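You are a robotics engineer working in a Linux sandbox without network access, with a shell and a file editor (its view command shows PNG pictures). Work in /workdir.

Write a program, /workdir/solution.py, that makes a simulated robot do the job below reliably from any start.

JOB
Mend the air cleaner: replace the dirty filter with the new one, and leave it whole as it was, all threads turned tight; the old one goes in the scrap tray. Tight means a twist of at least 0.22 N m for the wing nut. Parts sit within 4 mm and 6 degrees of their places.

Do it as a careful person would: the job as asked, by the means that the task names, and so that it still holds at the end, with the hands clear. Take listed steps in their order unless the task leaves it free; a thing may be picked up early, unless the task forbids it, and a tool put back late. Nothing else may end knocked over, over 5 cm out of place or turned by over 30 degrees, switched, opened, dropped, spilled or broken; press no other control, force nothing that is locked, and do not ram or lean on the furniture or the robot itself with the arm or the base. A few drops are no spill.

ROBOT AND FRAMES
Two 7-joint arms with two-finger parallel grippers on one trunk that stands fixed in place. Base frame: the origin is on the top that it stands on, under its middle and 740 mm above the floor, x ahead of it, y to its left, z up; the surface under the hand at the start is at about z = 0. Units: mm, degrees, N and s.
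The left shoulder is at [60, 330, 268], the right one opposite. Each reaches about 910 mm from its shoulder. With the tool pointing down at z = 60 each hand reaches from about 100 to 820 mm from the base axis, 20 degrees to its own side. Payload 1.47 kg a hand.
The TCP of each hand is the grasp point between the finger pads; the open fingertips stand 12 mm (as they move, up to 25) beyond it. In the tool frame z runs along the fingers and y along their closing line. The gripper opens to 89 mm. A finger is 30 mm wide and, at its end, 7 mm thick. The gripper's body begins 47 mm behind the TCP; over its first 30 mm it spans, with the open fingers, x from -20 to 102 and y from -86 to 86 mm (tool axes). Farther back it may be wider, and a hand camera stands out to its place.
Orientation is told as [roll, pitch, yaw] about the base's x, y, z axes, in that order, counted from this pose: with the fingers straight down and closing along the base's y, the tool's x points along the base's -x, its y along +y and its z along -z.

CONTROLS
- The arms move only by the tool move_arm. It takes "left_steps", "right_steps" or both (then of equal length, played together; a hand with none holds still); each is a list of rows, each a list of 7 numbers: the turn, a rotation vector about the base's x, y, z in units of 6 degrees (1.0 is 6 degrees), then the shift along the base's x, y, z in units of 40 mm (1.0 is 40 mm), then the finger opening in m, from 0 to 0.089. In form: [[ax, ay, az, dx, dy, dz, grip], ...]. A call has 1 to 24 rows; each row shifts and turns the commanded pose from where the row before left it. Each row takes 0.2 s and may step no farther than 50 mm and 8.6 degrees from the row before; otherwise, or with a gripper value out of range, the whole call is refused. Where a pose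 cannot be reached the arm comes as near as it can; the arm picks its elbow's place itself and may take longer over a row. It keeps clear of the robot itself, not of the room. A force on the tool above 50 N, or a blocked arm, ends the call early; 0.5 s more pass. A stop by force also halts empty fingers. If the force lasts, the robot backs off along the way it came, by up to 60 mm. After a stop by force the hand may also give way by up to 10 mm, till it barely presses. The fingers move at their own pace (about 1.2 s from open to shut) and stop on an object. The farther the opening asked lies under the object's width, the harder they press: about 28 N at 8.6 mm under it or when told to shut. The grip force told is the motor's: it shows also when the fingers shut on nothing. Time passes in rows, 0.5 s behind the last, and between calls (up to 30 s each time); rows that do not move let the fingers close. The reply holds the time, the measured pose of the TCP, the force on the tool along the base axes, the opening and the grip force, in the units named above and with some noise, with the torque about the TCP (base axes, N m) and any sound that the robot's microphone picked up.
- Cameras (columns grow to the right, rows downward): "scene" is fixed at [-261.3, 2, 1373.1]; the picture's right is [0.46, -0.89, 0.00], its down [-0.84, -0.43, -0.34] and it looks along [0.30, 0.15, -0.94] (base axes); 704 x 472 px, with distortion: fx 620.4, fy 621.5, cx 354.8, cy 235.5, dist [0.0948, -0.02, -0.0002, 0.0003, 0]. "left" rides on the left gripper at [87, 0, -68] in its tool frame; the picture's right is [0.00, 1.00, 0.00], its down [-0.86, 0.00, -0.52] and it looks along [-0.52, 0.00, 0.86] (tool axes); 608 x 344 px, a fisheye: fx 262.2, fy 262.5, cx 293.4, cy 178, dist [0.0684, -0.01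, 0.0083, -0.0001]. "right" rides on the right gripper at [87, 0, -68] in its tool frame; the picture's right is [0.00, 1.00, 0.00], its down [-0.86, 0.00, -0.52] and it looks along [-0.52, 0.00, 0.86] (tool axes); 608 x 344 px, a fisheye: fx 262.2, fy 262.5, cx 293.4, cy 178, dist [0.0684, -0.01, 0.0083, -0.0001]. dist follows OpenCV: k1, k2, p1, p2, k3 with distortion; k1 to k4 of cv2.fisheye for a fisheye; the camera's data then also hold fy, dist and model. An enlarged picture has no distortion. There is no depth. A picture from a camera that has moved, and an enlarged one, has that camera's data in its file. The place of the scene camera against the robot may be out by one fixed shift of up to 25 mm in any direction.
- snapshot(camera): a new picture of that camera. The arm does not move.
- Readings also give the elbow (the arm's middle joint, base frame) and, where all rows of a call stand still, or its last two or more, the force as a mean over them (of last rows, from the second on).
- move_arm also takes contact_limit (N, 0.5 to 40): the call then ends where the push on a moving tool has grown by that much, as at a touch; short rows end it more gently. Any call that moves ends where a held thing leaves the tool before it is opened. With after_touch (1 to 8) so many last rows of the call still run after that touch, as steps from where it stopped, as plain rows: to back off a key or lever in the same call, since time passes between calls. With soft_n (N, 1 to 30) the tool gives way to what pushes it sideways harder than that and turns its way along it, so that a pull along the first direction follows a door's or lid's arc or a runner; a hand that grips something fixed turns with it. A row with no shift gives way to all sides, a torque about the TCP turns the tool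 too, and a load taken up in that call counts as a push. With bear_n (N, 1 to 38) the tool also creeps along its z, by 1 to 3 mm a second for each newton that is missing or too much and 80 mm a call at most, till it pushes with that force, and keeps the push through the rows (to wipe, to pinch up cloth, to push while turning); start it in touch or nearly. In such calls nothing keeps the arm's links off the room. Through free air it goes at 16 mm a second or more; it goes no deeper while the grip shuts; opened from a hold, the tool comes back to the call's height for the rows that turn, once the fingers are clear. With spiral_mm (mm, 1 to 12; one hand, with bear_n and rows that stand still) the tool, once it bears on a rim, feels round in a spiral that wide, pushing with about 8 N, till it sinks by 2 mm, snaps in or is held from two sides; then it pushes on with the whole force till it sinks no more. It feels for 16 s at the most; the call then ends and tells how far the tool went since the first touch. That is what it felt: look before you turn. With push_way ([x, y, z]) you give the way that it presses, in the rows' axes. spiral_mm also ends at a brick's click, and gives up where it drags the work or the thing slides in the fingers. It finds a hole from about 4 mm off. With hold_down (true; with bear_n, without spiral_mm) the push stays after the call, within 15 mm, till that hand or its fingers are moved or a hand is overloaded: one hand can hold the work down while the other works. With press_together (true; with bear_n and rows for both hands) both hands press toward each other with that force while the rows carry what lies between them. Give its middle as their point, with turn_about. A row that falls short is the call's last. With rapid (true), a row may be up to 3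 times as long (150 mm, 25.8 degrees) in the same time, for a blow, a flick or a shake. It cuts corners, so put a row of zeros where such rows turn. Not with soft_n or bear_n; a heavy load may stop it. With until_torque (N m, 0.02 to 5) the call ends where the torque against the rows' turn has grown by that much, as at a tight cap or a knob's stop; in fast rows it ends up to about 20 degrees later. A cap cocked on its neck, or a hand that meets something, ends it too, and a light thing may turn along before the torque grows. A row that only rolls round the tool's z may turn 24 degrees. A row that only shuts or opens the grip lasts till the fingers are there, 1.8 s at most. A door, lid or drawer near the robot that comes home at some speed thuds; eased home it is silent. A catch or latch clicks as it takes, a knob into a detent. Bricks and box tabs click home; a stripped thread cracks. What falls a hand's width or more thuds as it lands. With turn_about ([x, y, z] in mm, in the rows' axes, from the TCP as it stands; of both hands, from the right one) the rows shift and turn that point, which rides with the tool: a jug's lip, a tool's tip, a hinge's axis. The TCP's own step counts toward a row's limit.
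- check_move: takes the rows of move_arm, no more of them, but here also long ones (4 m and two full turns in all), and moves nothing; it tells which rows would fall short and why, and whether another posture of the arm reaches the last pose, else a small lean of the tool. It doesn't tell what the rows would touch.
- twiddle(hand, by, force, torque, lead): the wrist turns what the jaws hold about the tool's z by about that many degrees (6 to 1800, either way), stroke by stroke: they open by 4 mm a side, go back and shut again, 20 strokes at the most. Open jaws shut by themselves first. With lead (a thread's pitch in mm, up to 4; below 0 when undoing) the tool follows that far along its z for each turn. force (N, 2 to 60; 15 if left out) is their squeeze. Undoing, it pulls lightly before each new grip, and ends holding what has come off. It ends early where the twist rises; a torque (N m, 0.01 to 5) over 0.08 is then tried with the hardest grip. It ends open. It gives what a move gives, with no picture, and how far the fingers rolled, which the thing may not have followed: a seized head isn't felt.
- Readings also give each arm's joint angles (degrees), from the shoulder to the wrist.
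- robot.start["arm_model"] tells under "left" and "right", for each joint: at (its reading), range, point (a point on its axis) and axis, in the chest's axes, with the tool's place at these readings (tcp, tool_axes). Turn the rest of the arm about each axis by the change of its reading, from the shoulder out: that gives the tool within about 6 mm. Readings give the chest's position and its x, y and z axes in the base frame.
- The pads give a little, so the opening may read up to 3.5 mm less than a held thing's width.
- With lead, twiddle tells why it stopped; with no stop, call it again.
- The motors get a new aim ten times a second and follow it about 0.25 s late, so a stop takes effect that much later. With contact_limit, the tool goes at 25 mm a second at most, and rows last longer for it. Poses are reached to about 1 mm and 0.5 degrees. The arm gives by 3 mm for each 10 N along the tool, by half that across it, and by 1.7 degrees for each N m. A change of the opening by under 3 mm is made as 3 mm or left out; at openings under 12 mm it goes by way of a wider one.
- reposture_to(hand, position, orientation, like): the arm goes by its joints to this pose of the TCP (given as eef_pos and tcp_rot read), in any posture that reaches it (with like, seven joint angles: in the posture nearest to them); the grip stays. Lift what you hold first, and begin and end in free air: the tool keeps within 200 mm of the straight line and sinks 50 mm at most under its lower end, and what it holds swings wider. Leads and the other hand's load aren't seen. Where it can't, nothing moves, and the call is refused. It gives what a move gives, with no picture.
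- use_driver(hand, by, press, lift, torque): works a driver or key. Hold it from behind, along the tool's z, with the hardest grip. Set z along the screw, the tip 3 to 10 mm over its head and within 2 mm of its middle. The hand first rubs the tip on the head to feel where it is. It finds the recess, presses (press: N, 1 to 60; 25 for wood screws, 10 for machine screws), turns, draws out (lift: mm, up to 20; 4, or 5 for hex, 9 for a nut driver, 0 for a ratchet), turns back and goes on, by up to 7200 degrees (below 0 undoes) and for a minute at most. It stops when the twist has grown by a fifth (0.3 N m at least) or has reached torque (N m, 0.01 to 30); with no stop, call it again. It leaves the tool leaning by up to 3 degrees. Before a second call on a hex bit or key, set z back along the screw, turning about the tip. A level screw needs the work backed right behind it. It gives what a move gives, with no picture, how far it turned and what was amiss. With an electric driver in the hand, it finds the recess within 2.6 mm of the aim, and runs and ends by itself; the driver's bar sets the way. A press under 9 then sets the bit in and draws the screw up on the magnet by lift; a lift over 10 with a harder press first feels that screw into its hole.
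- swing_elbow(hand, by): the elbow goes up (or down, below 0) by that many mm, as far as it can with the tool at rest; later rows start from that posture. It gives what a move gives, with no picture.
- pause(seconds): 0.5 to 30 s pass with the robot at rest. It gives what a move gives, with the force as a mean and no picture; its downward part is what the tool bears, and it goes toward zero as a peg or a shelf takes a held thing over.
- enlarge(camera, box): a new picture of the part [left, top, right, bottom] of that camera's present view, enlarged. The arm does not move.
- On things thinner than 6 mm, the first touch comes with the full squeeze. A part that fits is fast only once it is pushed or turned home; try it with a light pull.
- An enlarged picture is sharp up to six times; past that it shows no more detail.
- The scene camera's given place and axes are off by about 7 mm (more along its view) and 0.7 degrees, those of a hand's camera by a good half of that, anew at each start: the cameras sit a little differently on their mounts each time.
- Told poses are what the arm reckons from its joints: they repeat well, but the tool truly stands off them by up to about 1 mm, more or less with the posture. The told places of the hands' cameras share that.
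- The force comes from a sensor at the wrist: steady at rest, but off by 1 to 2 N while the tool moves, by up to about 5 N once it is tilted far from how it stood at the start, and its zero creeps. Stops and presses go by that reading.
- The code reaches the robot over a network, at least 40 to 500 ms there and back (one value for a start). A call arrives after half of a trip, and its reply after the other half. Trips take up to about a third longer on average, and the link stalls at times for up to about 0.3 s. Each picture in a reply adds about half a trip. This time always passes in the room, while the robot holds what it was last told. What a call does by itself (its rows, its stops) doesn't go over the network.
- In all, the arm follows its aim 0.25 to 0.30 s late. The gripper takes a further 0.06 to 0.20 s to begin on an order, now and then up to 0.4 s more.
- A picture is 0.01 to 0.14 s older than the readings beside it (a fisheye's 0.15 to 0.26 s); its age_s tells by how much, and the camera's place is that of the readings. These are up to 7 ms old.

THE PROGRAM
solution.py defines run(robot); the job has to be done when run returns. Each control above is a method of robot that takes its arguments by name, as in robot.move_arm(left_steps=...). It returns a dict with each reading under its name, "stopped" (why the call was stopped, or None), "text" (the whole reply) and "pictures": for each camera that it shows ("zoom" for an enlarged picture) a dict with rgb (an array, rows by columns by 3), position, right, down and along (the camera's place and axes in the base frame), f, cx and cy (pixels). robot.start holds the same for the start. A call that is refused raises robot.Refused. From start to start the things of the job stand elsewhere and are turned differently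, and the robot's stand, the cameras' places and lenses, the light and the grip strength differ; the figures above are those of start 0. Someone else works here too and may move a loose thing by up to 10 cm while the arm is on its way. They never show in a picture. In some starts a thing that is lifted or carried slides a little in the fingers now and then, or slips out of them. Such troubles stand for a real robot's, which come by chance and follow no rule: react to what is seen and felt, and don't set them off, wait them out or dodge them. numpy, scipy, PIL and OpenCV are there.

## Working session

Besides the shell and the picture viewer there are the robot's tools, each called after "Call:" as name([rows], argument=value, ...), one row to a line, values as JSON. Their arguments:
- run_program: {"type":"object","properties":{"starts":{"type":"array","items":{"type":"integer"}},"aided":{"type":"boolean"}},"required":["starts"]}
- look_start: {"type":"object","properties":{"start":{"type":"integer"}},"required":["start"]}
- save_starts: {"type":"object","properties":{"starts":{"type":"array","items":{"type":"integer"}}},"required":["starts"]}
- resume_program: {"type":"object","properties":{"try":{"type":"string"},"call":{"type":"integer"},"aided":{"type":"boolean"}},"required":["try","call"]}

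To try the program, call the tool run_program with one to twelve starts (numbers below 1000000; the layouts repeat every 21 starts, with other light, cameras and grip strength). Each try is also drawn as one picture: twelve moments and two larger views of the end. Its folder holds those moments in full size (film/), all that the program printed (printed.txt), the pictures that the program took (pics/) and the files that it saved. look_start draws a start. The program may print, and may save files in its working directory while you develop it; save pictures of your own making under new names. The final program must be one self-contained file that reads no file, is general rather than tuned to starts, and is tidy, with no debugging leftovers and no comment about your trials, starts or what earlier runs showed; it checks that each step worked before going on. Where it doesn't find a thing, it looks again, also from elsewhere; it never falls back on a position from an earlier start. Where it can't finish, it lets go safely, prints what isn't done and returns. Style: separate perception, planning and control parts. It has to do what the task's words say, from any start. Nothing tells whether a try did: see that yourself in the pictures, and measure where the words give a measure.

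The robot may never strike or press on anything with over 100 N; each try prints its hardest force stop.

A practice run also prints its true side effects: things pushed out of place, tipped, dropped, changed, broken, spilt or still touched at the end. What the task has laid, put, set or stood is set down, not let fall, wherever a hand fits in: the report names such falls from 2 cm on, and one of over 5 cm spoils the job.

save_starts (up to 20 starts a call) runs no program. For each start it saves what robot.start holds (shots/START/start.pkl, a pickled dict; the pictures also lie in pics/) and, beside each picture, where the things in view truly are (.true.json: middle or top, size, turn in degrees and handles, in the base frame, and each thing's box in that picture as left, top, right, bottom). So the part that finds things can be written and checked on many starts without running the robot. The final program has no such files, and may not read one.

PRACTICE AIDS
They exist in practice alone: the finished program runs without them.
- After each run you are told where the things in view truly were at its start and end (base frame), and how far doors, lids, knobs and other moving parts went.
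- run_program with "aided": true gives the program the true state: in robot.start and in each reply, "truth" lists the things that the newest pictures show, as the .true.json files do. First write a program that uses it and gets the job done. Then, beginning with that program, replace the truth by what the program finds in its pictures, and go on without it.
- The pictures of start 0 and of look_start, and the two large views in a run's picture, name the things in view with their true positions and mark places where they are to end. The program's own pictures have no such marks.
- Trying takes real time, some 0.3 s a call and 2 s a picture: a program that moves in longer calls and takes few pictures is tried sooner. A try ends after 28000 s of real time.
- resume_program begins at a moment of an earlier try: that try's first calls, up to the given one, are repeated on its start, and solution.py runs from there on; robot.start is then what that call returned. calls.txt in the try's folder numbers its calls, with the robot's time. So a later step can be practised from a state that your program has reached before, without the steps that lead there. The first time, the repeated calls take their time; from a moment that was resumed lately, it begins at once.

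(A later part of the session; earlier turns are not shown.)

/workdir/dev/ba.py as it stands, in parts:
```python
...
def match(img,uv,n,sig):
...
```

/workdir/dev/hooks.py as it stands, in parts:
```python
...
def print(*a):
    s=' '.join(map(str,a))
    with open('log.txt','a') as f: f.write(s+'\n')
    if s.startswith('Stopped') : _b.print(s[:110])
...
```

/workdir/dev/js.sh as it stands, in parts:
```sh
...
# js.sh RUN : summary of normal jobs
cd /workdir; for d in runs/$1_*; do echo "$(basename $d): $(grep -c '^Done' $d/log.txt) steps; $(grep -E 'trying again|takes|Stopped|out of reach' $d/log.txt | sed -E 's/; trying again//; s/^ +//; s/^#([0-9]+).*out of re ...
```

```bash
cd /workdir; for s in 6; do echo "== $s"; grep -B26 -A6 -m1 -E "stopped on its way" runs/039_start$s/log.txt | sed -E 's/ T[-0-9.]+//; s/\([0-9.]+s\)//; s/  +/ /g' | cut -c1-290; done;  grep -B26 -A14 -m1 -E "did not get" runs/039_start10/log.txt | sed -E 's/ T[-0-9.]+//; s/\([0-9.]+s\)//; s/  +/ /g' | cut -c1-290
```

```text
== 6
 #717 r 2 p[422.6, 47.0, 150.4] r[-0.1, 0.1, -83.9] F[0.2, 0.8, 0.1] g57.9 q[49, 15, -4, 112, 1, 54, -51] E[144, -237, 538] 
 # aim-pose [-0.5, -0.1, -0.1]
 @719 examine wing nut: [424.2 28.9 -12.8] tilt 23.0 yaw -92 q 0.49 TRUE [261.0, 184.0, 7.0] z[0.0, 14.0] tilt 90 yaw 79.0
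 #720 r 7 p[424.3, 29.4, 150.7] r[-0.1, 0.0, -60.4] F[0.2, 1.2, 0.4] g57.9 q[46, 13, -1, 114, 0, 53, -75] E[142, -248, 542] 
 # aim-pose [-0.1, -0.5, -0.4]
 @722 examine wing nut: [420.3 44. 22.1] tilt 18.1 yaw -94 q 0.46 TRUE [261.0, 184.0, 7.0] z[0.0, 14.0] tilt 90 yaw 79.0
 #723 r 7 p[419.0, 41.9, 142.1] r[0.0, 0.0, -26.4] F[0.4, 1.3, 0.5] g57.9 q[43, 14, 4, 114, -1, 52, -107] E[149, -244, 539] 
 # aim-pose [-0.1, -0.6, -0.1]
 #724 r 5 p[415.7, 50.7, 104.5] r[-0.1, 0.0, -3.7] F[0.2, 1.0, 0.1] g57.9 q[43, 18, 4, 115, -2, 47, -128] E[162, -230, 529] 
 # aim-pose [-0.5, -1.2, -0.8]
 @726 examine wing nut: [493.9 46.5 -96.3] tilt 0.0 yaw -18 q 0.36 TRUE [261.0, 184.0, 7.0] z[0.0, 14.0] tilt 90 yaw 79.0
 #727 r 6 p[421.4, -25.4, 135.5] r[0.2, 0.0, -39.9] F[0.4, 1.0, 0.4] g57.9 q[41, 7, -1, 125, 0, 48, -100] E[127, -272, 552] 
 # aim-pose [0.1, 0.5, 0.7]
 @729 examine wing nut: [429.6 -24.3 15.9] tilt 43.6 yaw -91 q 0.30 TRUE [261.0, 184.0, 7.0] z[0.0, 14.0] tilt 90 yaw 79.0
 #730 r 4 p[419.0, -82.7, 135.5] r[0.0, -0.1, -45.1] F[0.2, 0.9, 0.5] g57.9 q[38, 1, -3, 132, 0, 47, -100] E[107, -297, 560] 
 # aim-pose [0.3, 1.2, 0.6]
 @732 examine wing nut: [ 474. -95.8 -161. ] tilt 0.0 yaw 104 q 0.21 TRUE [261.0, 184.0, 7.0] z[0.0, 14.0] tilt 90 yaw 79.0
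 #733 r 8 p[532.8, -58.6, 322.5] r[0.0, 0.1, -50.1] F[0.2, 1.1, 0.3] g57.9 q[34, 13, -5, 85, 1, 82, -101] E[161, -267, 541] 
 # aim-pose [0.1, -0.5, 0.1]
 #734 r 1 p[533.1, -58.5, 312.4] r[0.0, 0.1, -50.0] F[0.0, 0.9, 0.3] g57.9 q[34, 13, -5, 86, 1, 80, -101] E[161, -267, 541] 
 # aim-pose [-0.2, -0.6, 0.2]
 @736 sweep wing nut: [643.3 1. 7.8] tilt 86.9 yaw 89 q 0.60 / [667.8 -31.6 3.7] tilt 32.7 yaw -39 q 0.57 TRUE [261.0, 184.0, 7.0] z[0.0, 14.0] tilt 90 yaw 79.0
 #737 r 7 p[569.5, -41.7, 309.1] r[-0.3, 0.1, -86.0] F[0.0, 0.9, 0.1] g57.9 q[38, 23, -12, 74, 5, 84, -67] E[194, -239, 518] 
 # aim-pose [-0.2, -0.5, 0.2]
 #738 r 7 p[584.9, -0.9, 313.2] r[1.7, 1.1, -122.4] F[-4.0, -0.8, 1.6] g54.4 q[42, 30, -15, 63, 7, 86, -29] E[211, -212, 496] stopped in row 7 (right hand): the force on the tool passed its limit at 67 N (the readings are from after the stop); the commanded pose is now the measured one STO
 # aim-pose [0.0, 0.0, 0.0]
 the right hand was stopped on its way; trying again
 #739 r 3 p[583.7, -0.6, 311.0] r[1.0, 0.6, -122.0] F[-3.2, 0.5, -0.2] g57.3 q[42, 31, -15, 62, 7, 87, -30] E[213, -211, 494] stops so far: 1, the hardest at 67 N 
 # aim-pose [1.2, -0.3, 2.2]
 #740 r 2 p[583.2, -1.8, 330.4] r[0.9, 0.5, -121.9] F[-2.0, 0.3, -0.8] g57.3 q[41, 32, -15, 57, 7, 91, -30] E[219, -210, 490] stops so far: 1, the hardest at 67 N 
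 # aim-pose [1.7, 0.9, 2.8]
 #741 r 6 p[583.1, 5.9, 327.9] r[2.1, 3.9, -124.7] F[0.5, 0.3, 1.4] g57.6 q[43, 28, -15, 65, 7, 84, -26] E[203, -216, 503] stopped in row 3 (right hand): the force on the tool passed its limit at 63 N (the readings are from after the stop); the commanded pose is now the measured one STOP='
 # aim-pose [0.0, 0.0, 0.0]
 @345 examine wing nut: [ 262.7 120.2 -120.2] tilt 0.0 yaw 111 q 0.34 TRUE [258.0, 179.0, 12.0] z[0.0, 24.0] tilt 0 yaw 110.0
 #346 r 3 p[247.3, 231.8, 119.1] r[-0.5, 0.0, -83.7] F[-0.4, -0.8, 0.1] g57.6 q[77, 30, -6, 95, 4, 56, -28] E[109, -145, 496] 
 # aim-pose [0.3, 0.3, 0.6]
 @348 examine wing nut: [241.6 235.9 5.3] tilt 26.6 yaw 76 q 0.25 TRUE [258.0, 179.0, 12.0] z[0.0, 24.0] tilt 0 yaw 110.0
 #349 r 7 p[364.4, 174.4, 119.7] r[-0.4, 0.2, -63.0] F[-0.4, -0.5, -0.3] g57.6 q[64, 29, -7, 96, 4, 56, -61] E[148, -162, 498] 
 # aim-pose [1.4, -0.2, -0.0]
 #350 r 4 p[420.6, 135.2, 157.7] r[0.0, 0.0, -53.1] F[-0.7, -0.4, -0.2] g57.6 q[57, 26, -6, 94, 3, 60, -77] E[160, -184, 507] 
 # aim-pose [-1.5, 0.7, -0.3]
 @352 examine wing nut: [452.1 99.6 -66.5] tilt 17.9 yaw -70 q 0.35 TRUE [258.0, 179.0, 12.0] z[0.0, 24.0] tilt 0 yaw 110.0
 #353 r 7 p[245.3, 181.6, 157.2] r[0.1, -0.2, -34.9] F[-0.3, -0.6, 0.1] g57.6 q[67, 18, 4, 106, -2, 56, -74] E[112, -199, 530] 
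 # aim-pose [0.4, 0.2, 0.5]
 #354 r 4 p[131.7, 180.0, 230.2] r[0.1, -0.3, -22.8] F[-0.5, -0.6, 0.2] g57.6 q[75, 9, 7, 106, -2, 65, -74] E[78, -236, 550] 
 # aim-pose [0.5, -0.1, -0.2]
 @356 sweep wing nut: [132.5 188.9 96.8] tilt 92.2 yaw 46 q 0.41 / [120.7 338.2 3.7] tilt 30.5 yaw 61 q 0.39 TRUE [258.0, 179.0, 12.0] z[0.0, 24.0] tilt 0 yaw 110.0
 #357 r 6 p[133.3, 179.3, 227.1] r[0.0, -0.3, -46.9] F[-0.8, 0.1, 0.2] g57.6 q[76, 9, 6, 106, -1, 65, -50] E[78, -235, 550] right hand out of reach, approached as far as the arm can: row 5 (row 5: the arm would meet the other arm; short by 1.0 mm and 6.0 degrees) 
 # aim-pose [2.0, -0.7, -0.5]
 #358 r 9 p[133.3, 179.2, 227.2] r[0.0, -0.3, -46.8] F[-0.8, 0.1, 0.2] g57.6 q[76, 9, 6, 106, -1, 65, -50] E[78, -235, 550] right hand out of reach, approached as far as the arm can: row 1 (row 1: the arm would meet the other arm; short by 1.0 mm and 6.0 degrees) 
 # aim-pose [5.7, -2.2, -4.6]
 #359 r 14 p[133.3, 179.2, 227.2] r[0.0, -0.3, -46.8] F[-0.7, 0.1, 0.3] g57.6 q[76, 9, 6, 106, -1, 65, -50] E[78, -235, 550] right hand out of reach, approached as far as the arm can: row 1 (row 1: the arm would meet the other arm; short by 1.0 mm and 7.0 degrees) 
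 # aim-pose [9.3, -3.9, -8.6]
 #360 r 19 p[133.3, 179.2, 227.2] r[0.0, -0.3, -46.8] F[-0.7, 0.1, 0.3] g57.6 q[76, 9, 6, 106, -1, 65, -50] E[78, -235, 550] right hand out of reach, approached as far as the arm can: row 1 (row 1: the arm would meet the other arm; short by 1.0 mm and 8.0 degrees) 
 # aim-pose [13.0, -5.5, -12.6]
 #361 r 24 p[133.3, 179.2, 227.2] r[0.0, -0.3, -46.8] F[-0.7, 0.1, 0.3] g57.6 q[76, 9, 6, 106, -1, 65, -50] E[78, -235, 550] right hand out of reach, approached as far as the arm can: row 1 (row 1: the arm would meet the other arm; short by 1.0 mm and 8.0 degrees) 
 # aim-pose [16.6, -7.2, -16.6]
 #362 r 23 p[133.3, 179.2, 227.2] r[0.0, -0.3, -46.8] F[-0.8, 0.0, 0.2] g57.6 q[76, 9, 6, 106, -1, 65, -50] E[78, -235, 550] right hand out of reach, approached as far as the arm can: row 1 (row 1: the arm would meet the other arm; short by 3.0 mm and 8.0 degrees) 
 # aim-pose [16.6, -7.2, -64.9]
 the right hand did not get where it was sent; trying again
 #363 r 3 p[133.3, 179.2, 227.2] r[0.0, -0.3, -46.8] F[-0.7, 0.0, 0.3] g57.6 q[76, 9, 6, 106, -1, 65, -50] E[78, -235, 550] 
 # aim-pose [0.0, 0.0, 0.0]
 #364 r 2 p[133.5, 179.4, 239.6] r[0.0, -0.3, -46.8] F[-0.7, -0.7, -0.5] g57.6 q[76, 8, 7, 105, -1, 67, -50] E[77, -238, 550] right hand out of reach, approached as far as the arm can: row 2 (row 2: the arm would meet the other arm; short by 7.0 mm and 0.0 degrees) 
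 # aim-pose [-0.2, -0.2, 7.6]
 #365 r 6 p[133.8, 179.4, 239.6] r[0.0, -0.3, -46.8] F[-0.6, -0.7, -0.3] g57.6 q[76, 8, 7, 105, -1, 67, -50] E[77, -237, 550] right hand out of reach, approached as far as the arm can: row 1 (row 1: the arm would meet the other arm; short by 1.0 mm and 6.0 degrees) 
 # aim-pose [2.8, -1.6, 4.0]
 #366 r 12 p[133.8, 179.4, 239.6] r[0.0, -0.3, -46.8] F[-0.6, -0.7, -0.4] g57.6 q[76, 8, 7, 105, -1, 67, -50] E[77, -237, 550] right hand out of reach, approached as far as the arm can: row 1 (row 1: the arm would meet the other arm; short by 1.0 mm and 7.0 degrees) 
 # aim-pose [6.7, -3.3, -0.3]
 #367 r 17 p[133.8, 179.4, 239.6] r[0.0, -0.3, -46.8] F[-0.7, -0.7, -0.3] g57.6 q[76, 8, 7, 105, -1, 67, -50] E[77, -237, 550] right hand out of reach, approached as far as the arm can: row 1 (row 1: the arm would meet the other arm; short by 1.0 mm and 8.0 degrees) 
 # aim-pose [10.6, -4.9, -4.5]
 #368 r 22 p[133.8, 179.4, 239.6] r[0.0, -0.3, -46.8] F[-0.8, -0.7, -0.3] g57.6 q[76, 8, 7, 105, -1, 67, -50] E[77, -237, 550] right hand out of reach, approached as far as the arm can: row 1 (row 1: the arm would meet the other arm; short by 1.0 mm and 8.0 degrees) 
 # aim-pose [14.4, -6.7, -8.7]
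 #369 r 24 p[133.8, 179.4, 239.6] r[0.0, -0.3, -46.8] F[-0.6, -0.8, -0.4] g57.6 q[76, 8, 7, 105, -1, 67, -50] E[77, -237, 550] right hand out of reach, approached as far as the arm can: row 1 (row 1: the arm would meet the other arm; short by 1.0 mm and 8.0 degrees) 
 #370 r 1 p[133.7, 180.1, 227.2] r[0.0, -0.3, -46.8] F[-0.5, -0.8, -0.1] g57.6 q[76, 9, 7, 106, -1, 65, -50] E[78, -235, 549] right hand out of reach, approached as far as the arm can: row 1 (row 1: the arm would meet the other arm; short by 21.0 mm and 0.0 degrees) 
```

```bash
cd /workdir; cat > dev/vs.sh <<'E'
#!/bin/bash
# vs.sh RUN_START from to : vision lines and events between call numbers
awk -v a=$2 -v b=$3 '{ if (match($0,/[@#][0-9]+ /)) n=substr($0,RSTART+1,RLENGTH-2)+0; if (n>=a && n<=b) print }' /workdir/runs/$1/log.txt | grep -v aim-pose | grep -E "@|DROP|LANDED|trying|RECOV|contact_limit|stopped" | sed -E 's/ T[-0-9.]+//; s/ q\[[^]]*\] E\[[^]]*\]//; s/\([0-9.]+s\)//; s/  +/ /g; s/contact_limit/cl/; s/examine/ex/; s/wing nut/nut/; s/\.0\b//g' | cut -c1-${4:-190}
E
chmod +x dev/vs.sh; dev/vs.sh 039_start13 225 392
```

```text
 @228 ex nut: [ 367.6 -130.9 0.1] tilt 0 yaw 44 q 0.76 TRUE [368, -132, 12] z[0, 24] tilt 0 yaw 44
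 #230 r 12 {'cl': 4} p[367.4, -131.1, 26.4] r[0, -0.2, -46.2] F[-0.4, 0.3, 0.1] g57.6 
 #232 r 3 {'cl': 12} p[367.5, -130.8, 36.2] r[0, -0.2, -46.2] F[-0.5, 0.3, -0.2] g45.6 
 @237 ex_held nut: [156.1 170.4 121.8] tilt 0 yaw 90 q 0.71 TRUE [157, 169, 134] z[122, 146] tilt 0 yaw 89
 #242 r 14 {'cl': 3} p[156.2, 170.2, 127.9] r[0.3, -0.6, -0.4] F[-0.6, 0.8, 0.4] g45.6 stopped in row 7 (right hand): the force on the tool changed by as much as was asked; the commanded pos
 #243 r 9 {'cl': 3} p[156.2, 170.2, 127.9] r[0.3, -0.6, -0.4] F[-0.5, 1.1, 0.2] g45.6 stopped in row 3 (right hand): the force on the tool changed by as much as was asked; the commanded pose
 @264 ex nut: [156.6 170.1 101.5] tilt 0 yaw -91 q 0.75 TRUE [157, 170, 113] z[101, 125] tilt 0 yaw -91
RECOVERED
 @267 ex nut: [156.6 170.3 101.3] tilt 0 yaw -91 q 0.75 TRUE [157, 170, 113] z[101, 125] tilt 0 yaw -91
 #269 r 12 {'cl': 4} p[156.5, 169.6, 127.4] r[-0.1, -0.1, 179.5] F[-0.6, 0.3, 0.1] g58.4 
 #277 r 4 {'cl': 12} p[155.8, 169.9, 141.6] r[0.2, -0.2, -1] F[-0.4, 0.4, -0.2] g45.6 
 #278 r 24 p[315.1, 14.2, 81.8] r[0.2, 0.1, -26.3] F[-0.6, 0.4, -0.1] g24.1 stopped in row 14 (right hand): the held thing left the tool; the commanded pose is now the measured one STOP='sto
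 the nut left the fingers; trying again
 @284 sweep nut: [288.7 40.7 4. ] tilt 29.7 yaw -118 q 0.62 / [334.9 73.1 8.1] tilt 34.4 yaw -93 q 0.46 TRUE [294, 45, 12] z[0, 24] tilt 0 yaw 65
 @287 ex nut: [293.3 46.3 0. ] tilt 0 yaw 65 q 0.75 TRUE [294, 45, 12] z[0, 24] tilt 0 yaw 65
 @291 ex nut: [293.4 46.1 0.2] tilt 0 yaw 65 q 0.76 TRUE [294, 45, 12] z[0, 24] tilt 0 yaw 65
 #293 r 12 {'cl': 4} p[293.6, 45.8, 26] r[0.1, 0, -24.5] F[-0.3, 0.3, 0.1] g58.4 
 #295 r 3 {'cl': 12} p[293.6, 45.6, 36.3] r[0.1, 0, -24.5] F[-0.4, 0.5, -0.4] g45.6 
 @300 ex_held nut: [ 370.8 -270. 16.4] tilt 0 yaw 21 q 0.76 TRUE [370, -271, 28] z[16, 41] tilt 0 yaw 20
 #305 r 7 {'cl': 3} p[370, -270.5, 25.9] r[-0.1, 0, -69.4] F[-0.6, 0.5, 0.6] g45.6 stopped in row 5 (right hand): the force on the tool changed by as much as was asked; the commanded pose no
 @310 ex nut: [ 369.9 -270.4 0.2] tilt 0 yaw 20 q 0.75 TRUE [370, -271, 12] z[0, 24] tilt 0 yaw 20
RECOVERED
 @313 ex nut: [ 369.9 -270.3 0.3] tilt 0 yaw 20 q 0.75 TRUE [370, -271, 12] z[0, 24] tilt 0 yaw 20
 #315 r 12 {'cl': 4} p[370.6, -270.8, 27.1] r[-0.2, 0, -69.9] F[-0.3, 0.4, 0.1] g58.4 
 #317 r 3 {'cl': 12} p[370.6, -270.7, 37.6] r[-0.1, -0.1, -69.9] F[-0.4, 0.7, -0.2] g45.6 
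DROP 2 nut from [335.4 -22.5 55.2]
 (injected); trying again
LANDED ([336, -23, 12], 0, 60, [0, 24])
 @327 sweep nut: [334.7 -22.8 -0.3] tilt 5.4 yaw 65 q 0.60 / [324.3 0.6 47.2] tilt 88 yaw -44 q 0.48 TRUE [336, -23, 12] z[0, 24] tilt 0 yaw 60
 @330 ex nut: [335.7 -22.5 0.1] tilt 0 yaw -120 q 0.74 TRUE [336, -23, 12] z[0, 24] tilt 0 yaw 60
 #333 r 11 {'cl': 4} p[336.1, -29.9, 27.3] r[0.2, 0, -90.3] F[-0.5, 0.4, -0.1] g55.6 
 #335 r 13 {'cl': 12} p[335.4, -29.6, 76.6] r[0.6, 0.4, -90.3] F[-0.6, 0.3, -2.5] g17.9 
 #338 r 18 {'cl': 3} p[480.1, -120.5, 30.3] r[-0.9, 0.1, -170.9] F[-0.2, 0.3, 0.6] g17.2 stopped in row 15 (right hand): the force on the tool changed by as much as was asked; the commanded 
 #339 r 7 {'cl': 3} p[480.2, -120.4, 30.2] r[-0.8, 0, -170.9] F[-1, -0.1, 0.4] g17.2 stopped in row 2 (right hand): the force on the tool changed by as much as was asked; the commanded pose 
 @347 ex nut: [ 492.2 -121.4 4.9] tilt 0 yaw -128 q 0.15 TRUE [485, -121, 12] z[0, 24] tilt 0 yaw 10
 @350 sweep nut: [ 492.7 -120.3 11.4] tilt 113.8 yaw -148 q 0.48 / [498.4 -82.5 3.9] tilt 28.3 yaw 108 q 0.40 TRUE [485, -121, 12] z[0, 24] tilt 0 yaw 10
 @353 ex nut: [ 509.3 -133.8 9.7] tilt 111.1 yaw -158 q 0.26 TRUE [485, -121, 12] z[0, 24] tilt 0 yaw 10
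 @356 ex nut: [506.2 -81. -9.2] tilt 0 yaw 102 q 0.21 TRUE [485, -121, 12] z[0, 24] tilt 0 yaw 10
 @360 ex nut: [ 530.7 -122.8 -16.9] tilt 100.9 yaw 137 q 0.35 TRUE [485, -121, 12] z[0, 24] tilt 0 yaw 10
 @364 sweep nut: [ 484.4 -121.8 -0.7] tilt 4.7 yaw 10 q 0.72 / [ 517.5 -113.8 7.3] tilt 91.2 yaw -135 q 0.40 TRUE [485, -121, 12] z[0, 24] tilt 0 yaw 10
 @367 ex nut: [ 510.1 -107.4 -19.6] tilt 0 yaw 104 q 0.24 TRUE [485, -121, 12] z[0, 24] tilt 0 yaw 10
 @371 ex nut: [ 524. -124.4 2.9] tilt 86.1 yaw -130 q 0.22 TRUE [485, -121, 12] z[0, 24] tilt 0 yaw 10
 @374 sweep nut: [ 504.3 -105.5 3.8] tilt 36.3 yaw 19 q 0.45 / [485.9 -16.1 -0.6] tilt 1 yaw 100 q 0.40 TRUE [485, -121, 12] z[0, 24] tilt 0 yaw 10
 @377 ex nut: [ 541. -133.1 -85.3] tilt 37 yaw 90 q 0.39 TRUE [485, -121, 12] z[0, 24] tilt 0 yaw 10
 @380 ex nut: [ 540. -70.1 -186.9] tilt 18.2 yaw 97 q 0.39 TRUE [485, -121, 12] z[0, 24] tilt 0 yaw 10
 @384 ex nut: [ 517.7 -132.4 -15.8] tilt 0 yaw -97 q 0.15 TRUE [485, -121, 12] z[0, 24] tilt 0 yaw 10
 @388 sweep nut: [ 483.8 -120.5 -0.7] tilt 2.1 yaw 11 q 0.72 / [ 505.1 -105.1 3.8] tilt 36.4 yaw 29 q 0.33 TRUE [485, -121, 12] z[0, 24] tilt 0 yaw 10
 @392 ex nut: [ 490.9 -116.8 10.3] tilt 0 yaw 56 q 0.16 TRUE [485, -121, 12] z[0, 24] tilt 0 yaw 10
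```

```bash
cd /workdir; grep -h "far corner" runs/039_start{5,6,13,10}/log.txt;  grep -h "far corner" runs/033*/log.txt runs/039*/log.txt | cut -c1-28 | sort | uniq -c; grep -n -E "DROP|LANDED" runs/039_start6/log.txt | tail -4; dev/vs.sh 039_start6 560 716 170
```

```text
   far corner [620. 720.] parking {'lid': [390.0, -300.0], 'wing nut': [570.0, -320.0], 'washer': [300.0, 60.0]}
   far corner [620. 720.] parking {'lid': [470.0, -260.0], 'wing nut': [310.0, 170.0], 'washer': [300.0, 60.0]}
   far corner [620. 720.] parking {'lid': [480.0, -120.0], 'wing nut': [370.0, -270.0], 'washer': [460.0, -290.0]}
   far corner [630. 730.] parking {'lid': [470.0, -250.0], 'wing nut': [310.0, 170.0], 'washer': [300.0, 60.0]}
     18    far corner [620. 720.] pa
      5    far corner [620. 730.] pa
      1    far corner [630. 730.] pa
999:DROP 6 wing nut from [176.4 172.6 120.9]
1013:LANDED ([209.0, 169.0, 75.0], 90, 101.0, [68.0, 82.0])
1124:DROP 7 wing nut from [291.  173.   84.4]
1132:LANDED ([261.0, 184.0, 7.0], 90, 79.0, [0.0, 14.0])
LANDED ([209, 169, 75], 90, 101, [68, 82])
 @568 ex nut: [160.2 158.7 95. ] tilt 0 yaw 99 q 0.27 TRUE [209, 169, 75] z[68, 82] tilt 90 yaw 101
 @571 sweep nut: [197.5 165. 71.6] tilt 90.8 yaw 101 q 0.76 / [163.7 198.2 96.5] tilt 93.6 yaw -13 q 0.42 TRUE [209, 169, 75] z[68, 82] tilt 90 yaw 101
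 @574 ex nut: [197.6 166.6 74.6] tilt 89.9 yaw 101 q 0.75 TRUE [209, 169, 75] z[68, 82] tilt 90 yaw 101
 #577 r 10 {'cl': 4} p[221.6, 172.1, 93.1] r[0.1, 0, -168.8] F[0, 0.9, 0.7] g57.9 
 #579 r 7 {'cl': 12} p[221.5, 172, 118.1] r[0, 0, -169.1] F[-0.4, 1.2, 0.4] g46.1 
 @586 ex_held nut: [ 468.8 -260.7 27.2] tilt 29.8 yaw -169 q 0.71 TRUE [468, -254, 37] z[23, 51] tilt 30 yaw -169
 @592 ex_held nut: [ 469.6 -259.9 15.1] tilt 29.7 yaw -169 q 0.71 TRUE [469, -253, 25] z[11, 39] tilt 30 yaw -169
 #597 r 12 {'cl': 3} p[471.8, -262.5, 34] r[-1.5, 60.2, -81.5] F[0.7, 1.7, 0.7] g46.1 stopped in row 9 (right hand): the force on the tool changed by as much as was asked
 @603 ex nut: [ 470.6 -261. 0.3] tilt 0 yaw 11 q 0.73 TRUE [471, -261, 12] z[0, 24] tilt 0 yaw -169
 #605 r 12 {'cl': 4} p[470.4, -261.5, 26.7] r[0.1, 0.1, -79.1] F[-0.3, 1.2, 0.5] g57.6 
 #607 r 3 {'cl': 12} p[470.4, -261.5, 36.3] r[0.1, 0.1, -79.1] F[-0.4, 1.1, 0.3] g45.6 
 @613 ex_held nut: [309.9 170.1 84.3] tilt 0 yaw -80 q 0.79 TRUE [310, 170, 96] z[84, 108] tilt 1 yaw 100
 #618 r 7 {'cl': 3} p[310.6, 169.7, 26.7] r[0.1, 0.2, -169.7] F[-0.3, 1, 0.7] g45.6 stopped in row 4 (right hand): the force on the tool changed by as much as was asked; 
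 @623 ex nut: [310.4 169.7 -0.1] tilt 0 yaw -80 q 0.78 TRUE [311, 170, 12] z[0, 24] tilt 0 yaw 100
RECOVERED
 @626 ex nut: [310.3 169.8 -0.1] tilt 0 yaw -80 q 0.78 TRUE [311, 170, 12] z[0, 24] tilt 0 yaw 100
 #628 r 12 {'cl': 4} p[310.4, 168.9, 26.7] r[-0.1, -0.1, -169.6] F[-0.4, 1, 0.4] g58.4 
 #630 r 3 {'cl': 12} p[309.8, 169.7, 36.4] r[-0.1, 0, -169.6] F[-0.5, 1.1, 0.2] g45.6 
DROP 7 nut from [291. 173. 84.4]
 (injected); trying again
LANDED ([261, 184, 7], 90, 79, [0, 14])
 @639 sweep nut: [267.9 192.2 3.8] tilt 31.1 yaw -56 q 0.50 / [185.8 184.3 96.2] tilt 95.6 yaw -54 q 0.36 TRUE [261, 184, 7] z[0, 14] tilt 90 yaw 79
 @642 ex nut: [270.7 182.1 -0.7] tilt 34.2 yaw 73 q 0.33 TRUE [261, 184, 7] z[0, 14] tilt 90 yaw 79
 @650 ex nut: [179.5 187.4 88.1] tilt 97.1 yaw 120 q 0.20 TRUE [261, 184, 7] z[0, 14] tilt 90 yaw 79
 @654 ex nut: [228.8 253.5 3.8] tilt 32 yaw 119 q 0.27 TRUE [261, 184, 7] z[0, 14] tilt 90 yaw 79
 @657 sweep nut: [267.9 183.4 3.5] tilt 37.9 yaw 75 q 0.50 / [424.1 252.8 4.5] tilt 8.7 yaw 49 q 0.42 TRUE [261, 184, 7] z[0, 14] tilt 90 yaw 79
 @661 ex nut: [257.7 182.7 -6.7] tilt 50.2 yaw 69 q 0.27 TRUE [261, 184, 7] z[0, 14] tilt 90 yaw 79
 @665 ex nut: [448.7 239.2 -44. ] tilt 12.6 yaw 105 q 0.38 TRUE [261, 184, 7] z[0, 14] tilt 90 yaw 79
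 @669 ex nut: [257.1 208.4 20.6] tilt 27 yaw 100 q 0.29 TRUE [261, 184, 7] z[0, 14] tilt 90 yaw 79
 @672 sweep nut: [128.1 178.1 96.6] tilt 93.8 yaw 77 q 0.44 / [139.3 150.7 102.3] tilt 91.5 yaw 147 q 0.44 TRUE [261, 184, 7] z[0, 14] tilt 90 yaw 79
 @678 ex nut: [124.7 174.1 82.7] tilt 99 yaw 91 q 0.20 TRUE [261, 184, 7] z[0, 14] tilt 90 yaw 79
 @682 ex nut: [148.8 150.2 98.8] tilt 98 yaw -33 q 0.20 TRUE [261, 184, 7] z[0, 14] tilt 90 yaw 79
 @685 ex nut: [172.9 204.9 111.8] tilt 92.6 yaw -19 q 0.30 TRUE [261, 184, 7] z[0, 14] tilt 90 yaw 79
 @689 sweep nut: [237.9 92.5 79.6] tilt 117.4 yaw -144 q 0.41 / [213.3 -77.8 11.4] tilt 89.9 yaw -26 q 0.30 TRUE [261, 184, 7] z[0, 14] tilt 90 yaw 79
 @694 ex nut: [210.4 102.4 103.7] tilt 124.5 yaw 105 q 0.11 TRUE [261, 184, 7] z[0, 14] tilt 90 yaw 79
 @698 sweep nut: [454.9 128.7 56.7] tilt 12.6 yaw 86 q 0.44 / [434.5 -22.2 61.6] tilt 88.7 yaw 92 q 0.42 TRUE [261, 184, 7] z[0, 14] tilt 90 yaw 79
 @701 ex nut: [464.2 136.6 38.7] tilt 20.4 yaw 87 q 0.32 TRUE [261, 184, 7] z[0, 14] tilt 90 yaw 79
 @705 ex nut: [451.6 -27.3 52. ] tilt 103.1 yaw 101 q 0.38 TRUE [261, 184, 7] z[0, 14] tilt 90 yaw 79
 @710 ex nut: [498.7 136.2 18.5] tilt 94.3 yaw 114 q 0.40 TRUE [261, 184, 7] z[0, 14] tilt 90 yaw 79
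 @715 sweep nut: [422.1 46.9 7.9] tilt 34.8 yaw -98 q 0.59 / [421.4 -24.9 3.6] tilt 37.7 yaw 96 q 0.46 TRUE [261, 184, 7] z[0, 14] tilt 90 yaw 79
```

```bash
cd /workdir; dev/vs.sh 039_start10 290 357 200; grep -v aim-pose runs/039_start10/log.txt | grep -E "^ +#[0-9]+ l " | tail -3 | cut -c1-200;  tail -12 runs/039_start10/log.txt | cut -c1-330
```

```text
 @291 ex nut: [157.4 169.6 101.3] tilt 0 yaw 89 q 0.71 TRUE [157, 170, 113] z[101, 125] tilt 0 yaw -90
 #297 r 12 {'cl': 4} p[157.1, 169.8, 127.5] r[0, -0.2, -1.3] F[-0.5, -0.4, -0.3] g58.4 
 #314 r 4 {'cl': 12} p[156.9, 169.9, 142.6] r[0.4, -0.3, -1] F[-0.7, 0, -0.3] g45.6 
DROP 2 nut from [257.7 175. 83.4]
 (injected); trying again
LANDED ([258, 179, 12], 0, 110, [0, 24])
 @325 sweep nut: [242.8 100.1 3.6] tilt 37.3 yaw 52 q 0.44 / [187.9 175.1 97. ] tilt 92 yaw -88 q 0.40 TRUE [258, 179, 12] z[0, 24] tilt 0 yaw 110
 @328 ex nut: [241.6 109.6 5.3] tilt 32.5 yaw -154 q 0.29 TRUE [258, 179, 12] z[0, 24] tilt 0 yaw 110
 @335 ex nut: [179.1 171.4 96.9] tilt 94.8 yaw -87 q 0.20 TRUE [258, 179, 12] z[0, 24] tilt 0 yaw 110
 @339 ex nut: [239.2 237.9 15.6] tilt 35.8 yaw 80 q 0.23 TRUE [258, 179, 12] z[0, 24] tilt 0 yaw 110
 @342 sweep nut: [258.7 187.7 69.7] tilt 33.3 yaw 88 q 0.43 / [247.6 232.1 4. ] tilt 27.6 yaw -43 q 0.41 TRUE [258, 179, 12] z[0, 24] tilt 0 yaw 110
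 @345 ex nut: [ 262.7 120.2 -120.2] tilt 0 yaw 111 q 0.34 TRUE [258, 179, 12] z[0, 24] tilt 0 yaw 110
 @348 ex nut: [241.6 235.9 5.3] tilt 26.6 yaw 76 q 0.25 TRUE [258, 179, 12] z[0, 24] tilt 0 yaw 110
 @352 ex nut: [452.1 99.6 -66.5] tilt 17.9 yaw -70 q 0.35 TRUE [258, 179, 12] z[0, 24] tilt 0 yaw 110
 @356 sweep nut: [132.5 188.9 96.8] tilt 92.2 yaw 46 q 0.41 / [120.7 338.2 3.7] tilt 30.5 yaw 61 q 0.39 TRUE [258, 179, 12] z[0, 24] tilt 0 yaw 110
      #13 l 6  p[-220.1, 565.0, 399.8] r[0.1, 0.2, 50.1] F[0.1, 0.1, 0.1] T0.0 g88.8 q[-118, -21, -16, 109, -6, 92, 96] E[75, 271, 559]  
      #14 l 2  p[-246.7, 587.1, 399.9] r[0.1, 0.2, 50.2] F[0.3, 0.0, 0.0] T0.0 g88.8 q[-118, -14, -18, 103, -5, 91, 94] E[57, 301, 564]  
      #15 l REPOS  p[-246.3, 586.9, 400.2] r[0.1, 0.1, 50.1] F[0.2, 0.2, 0.2] T0.01 g88.8 q[-136, -14, -3, 103, -1, 91, 91] E[71, 315, 565]  
      #470 r 12  p[133.7, 177.4, 238.3] r[0.2, -0.2, -50.8] F[-0.6, -0.4, -0.2] T-0.01 g57.6 q[73, 8, 10, 106, -2, 66, -46] E[79, -240, 551] right hand out of reach, approached as far as the arm can: row 1 (row 1: the arm would meet the other arm; short by 1.0 mm and 7.0 degrees) 
      #   aim-pose [7.4, -1.9, 1.0]
      #471 r 17  p[133.7, 177.3, 238.3] r[0.2, -0.2, -50.8] F[-0.7, -0.5, -0.1] T-0.01 g57.6 q[73, 8, 10, 106, -2, 66, -46] E[79, -240, 551] right hand out of reach, approached as far as the arm can: row 1 (row 1: the arm would meet the other arm; short by 1.0 mm and 8.0 degrees) 
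      #   aim-pose [11.2, -3.3, -3.1]
      #472 r 22  p[133.7, 177.4, 238.3] r[0.2, -0.2, -50.8] F[-0.6, -0.3, -0.1] T0.0 g57.6 q[73, 8, 10, 106, -2, 66, -46] E[79, -240, 551] right hand out of reach, approached as far as the arm can: row 1 (row 1: the arm would meet the other arm; short by 1.0 mm and 8.0 degrees) 
      #   aim-pose [15.1, -5.0, -7.3]
      #473 r 24  p[133.7, 177.4, 238.3] r[0.2, -0.2, -50.8] F[-0.6, -0.3, -0.1] T0.0 g57.6 q[73, 8, 10, 106, -2, 66, -46] E[79, -240, 551] right hand out of reach, approached as far as the arm can: row 1 (row 1: the arm would meet the other arm; short by 1.0 mm and 8.0 degrees) 
      #   aim-pose [16.2, -5.4, -76.0]
  the right hand did not get where it was sent; trying again
      #   aim-pose [-0.1, 0.1, -0.2]
      #   aim-pose [0.0, 0.0, 0.0]
Stopped, because the right hand did not get where it was sent
```

```bash
cd /workdir; grep -v aim-pose runs/039_start6/log.txt | grep -E "contact_limit': 12" | awk '{print $1,$6,$7,$8,$12,$13,$14,$16}' | tr '\n' ';' ; echo; ls runs/039_start5/pics | tail -8; python3 - <<'E'
import glob,os
for s in (5,6,10):
    print(s,[os.path.basename(f) for f in sorted(glob.glob(f'/workdir/runs/039_start{s}/pics/*.png'))][-45:][::3])
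E
cat dev/t.py
```

```text
#200 p[157.4, 170.0, 142.6] F[-0.4, 0.5, -0.2] g46.1;#223 p[310.0, 170.1, 36.7] F[-0.2, 0.5, -0.3] g45.6;#241 p[211.7, 174.8, 104.1] F[-0.4, 0.2, -0.2] g15.2;#262 p[476.6, -252.9, 35.9] F[-0.3, 0.2, 0.0] g45.6;#307 p[156.1, 170.3, 144.0] F[-0.3, 0.2, -0.1] g45.6;#326 p[203.5, 174.4, 123.7] F[0.0, 0.0, -0.1] g15.7;#343 p[473.5, -254.0, 35.5] F[-0.4, 0.4, 0.2] g45.6;#365 p[310.1, 170.1, 36.7] F[-0.1, 0.5, -0.3] g45.6;#383 p[287.0, 174.8, 37.3] F[-0.3, 0.6, -0.4] g15.2;#403 p[466.9, -260.0, 36.8] F[-0.2, 0.9, -0.2] g45.6;#450 p[156.4, 169.6, 141.4] F[0.1, 1.3, -0.3] g45.6;#471 p[293.1, 174.6, 36.8] F[-0.1, 1.4, -0.3] g15.2;#492 p[459.0, -262.9, 36.1] F[0.0, 1.1, -0.2] g45.6;#509 p[397.2, -253.4, 38.2] F[-0.1, 1.5, 0.0] g45.6;#555 p[156.8, 170.1, 143.6] F[-0.3, 1.1, 0.2] g45.6;#579 p[221.5, 172.0, 118.1] F[-0.4, 1.2, 0.4] g46.1;#607 p[470.4, -261.5, 36.3] F[-0.4, 1.1, 0.3] g45.6;#630 p[309.8, 169.7, 36.4] F[-0.5, 1.1, 0.2] g45.6;
251_zoom.json
251_zoom.png
265_zoom.json
265_zoom.png
270_zoom.json
270_zoom.png
273_zoom.json
273_zoom.png
5 ['000_left.png', '026_right.png', '044_right.png', '061_zoom.png', '092_zoom.png', '248_zoom.png', '270_zoom.png']
6 ['489_zoom.png', '516_zoom.png', '553_zoom.png', '596_zoom.png', '625_zoom.png', '647_zoom.png', '679_zoom.png', '699_zoom.png', '714_zoom.png', '726_zoom.png', '740_zoom.png', '752_zoom.png', '763_zoom.png', '778_zoom.png', '788_zoom.png']
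10 ['000_left.png', '023_right.png', '041_right.png', '058_zoom.png', '094_zoom.png', '249_zoom.png', '288_zoom.png', '331_zoom.png', '378_zoom.png', '389_zoom.png', '400_zoom.png']
# dev helpers on top of the sources
import glob,json,time,pickle,os,sys
for f in sorted(glob.glob('/workdir/src/*.py')): exec(compile(open(f).read(),f,'exec'))
np.set_printoptions(precision=2,suppress=True,linewidth=200)
MOUNT0=Pose([-2.28,-1.12,5.47],turn([-.26,-.23,.26]).T)
CAMTOOL=Pose([87,0,-68.],np.column_stack([[0,1.,0],[-.8557,0,-.5175],[-.5175,0,.8557]]))
def loadpic(path):
    c=json.load(open(path+'.json')); c['rgb']=cv2.imread(path+'.png')[:,:,::-1].copy(); return c
def runpic(run,n): return loadpic(glob.glob(f'/workdir/runs/{run}_*/pics/{n:03d}_*.png')[0][:-4])
def mkview(p,cam,gap=88.7):
    v=View(p,cam,None,gap); v.tool=v.told@CAMTOOL.inverse(); v.rgb=p['rgb']; return v
def draw(v,*pairs,text=''):
    im=np.clip(v.rgb[:,:,::-1]*(140/np.percentile(v.rgb,70)),0,255).astype(np.uint8).copy()
    for shape,pose in pairs:
        pts,_=v.visible_edges(shape,pose)
        for u,w in v.project(pose.apply(pts[::2])):
            if abs(u)<3000 and abs(w)<3000: cv2.circle(im,(int(round(u*8)),int(round(w*8))),7,(0,255,0),-1,cv2.LINE_AA,3)
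    cv2.putText(im,text,(4,22),0,.8,(0,255,255),2); return im
def sheet(ims,cols=4,w=400,name='v'):
    ims=[cv2.resize(i,(w,int(i.shape[0]*w/i.shape[1])),interpolation=cv2.INTER_AREA) for i in ims]; rows=[]
    for i in range(0,len(ims),cols):
        r=ims[i:i+cols]; H=max(x.shape[0] for x in r)
        rows.append(np.hstack([np.pad(x,((0,H-x.shape[0]),(0,0),(0,0))) for x in r]+[np.zeros((H,w,3),np.uint8)]*(cols-len(r))))
    cv2.imwrite(f'/workdir/dev/{name}.png',np.vstack(rows))
def newcam(corr=None,col=(.2,.35)):
    c=Camera(loadpic('/workdir/shots/0/pics/000_right'),tool_down([385.7,69.9,328],-.1)); c.correction=corr or c.correction; c.table_colour=np.array(col); return c
def desc(s): return f'{s.pose.p.round(2)} tilt {s.pose.tilt:.1f} yaw {heading(s.pose.r[:,0]):.1f} q {s.quality:.2f}'
```

```bash
cd /workdir && wc -l src/*.py && cat dev/mk.sh && ls runs | tail -20
```

```text
  108 src/a_geometry.py
  148 src/b_shapes.py
  349 src/c_vision.py
  260 src/d_planning.py
  209 src/e_control.py
  261 src/f_skills.py
  293 src/g_job.py
 1628 total
#!/bin/bash
cd /workdir; cat src/*.py > solution.py; [ "$1" = final ] || cat dev/hooks.py >> solution.py; [ -n "$2" ] && cat $2 >> solution.py; python3 -c "import solution" && wc -l solution.py
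036_start109
036_start110
036_start111
037_start102
037_start105
037_start106
037_start109
038_start2
039_start0
039_start1
039_start10
039_start11
039_start13
039_start15
039_start17
039_start19
039_start4
039_start5
039_start6
039_start8
```

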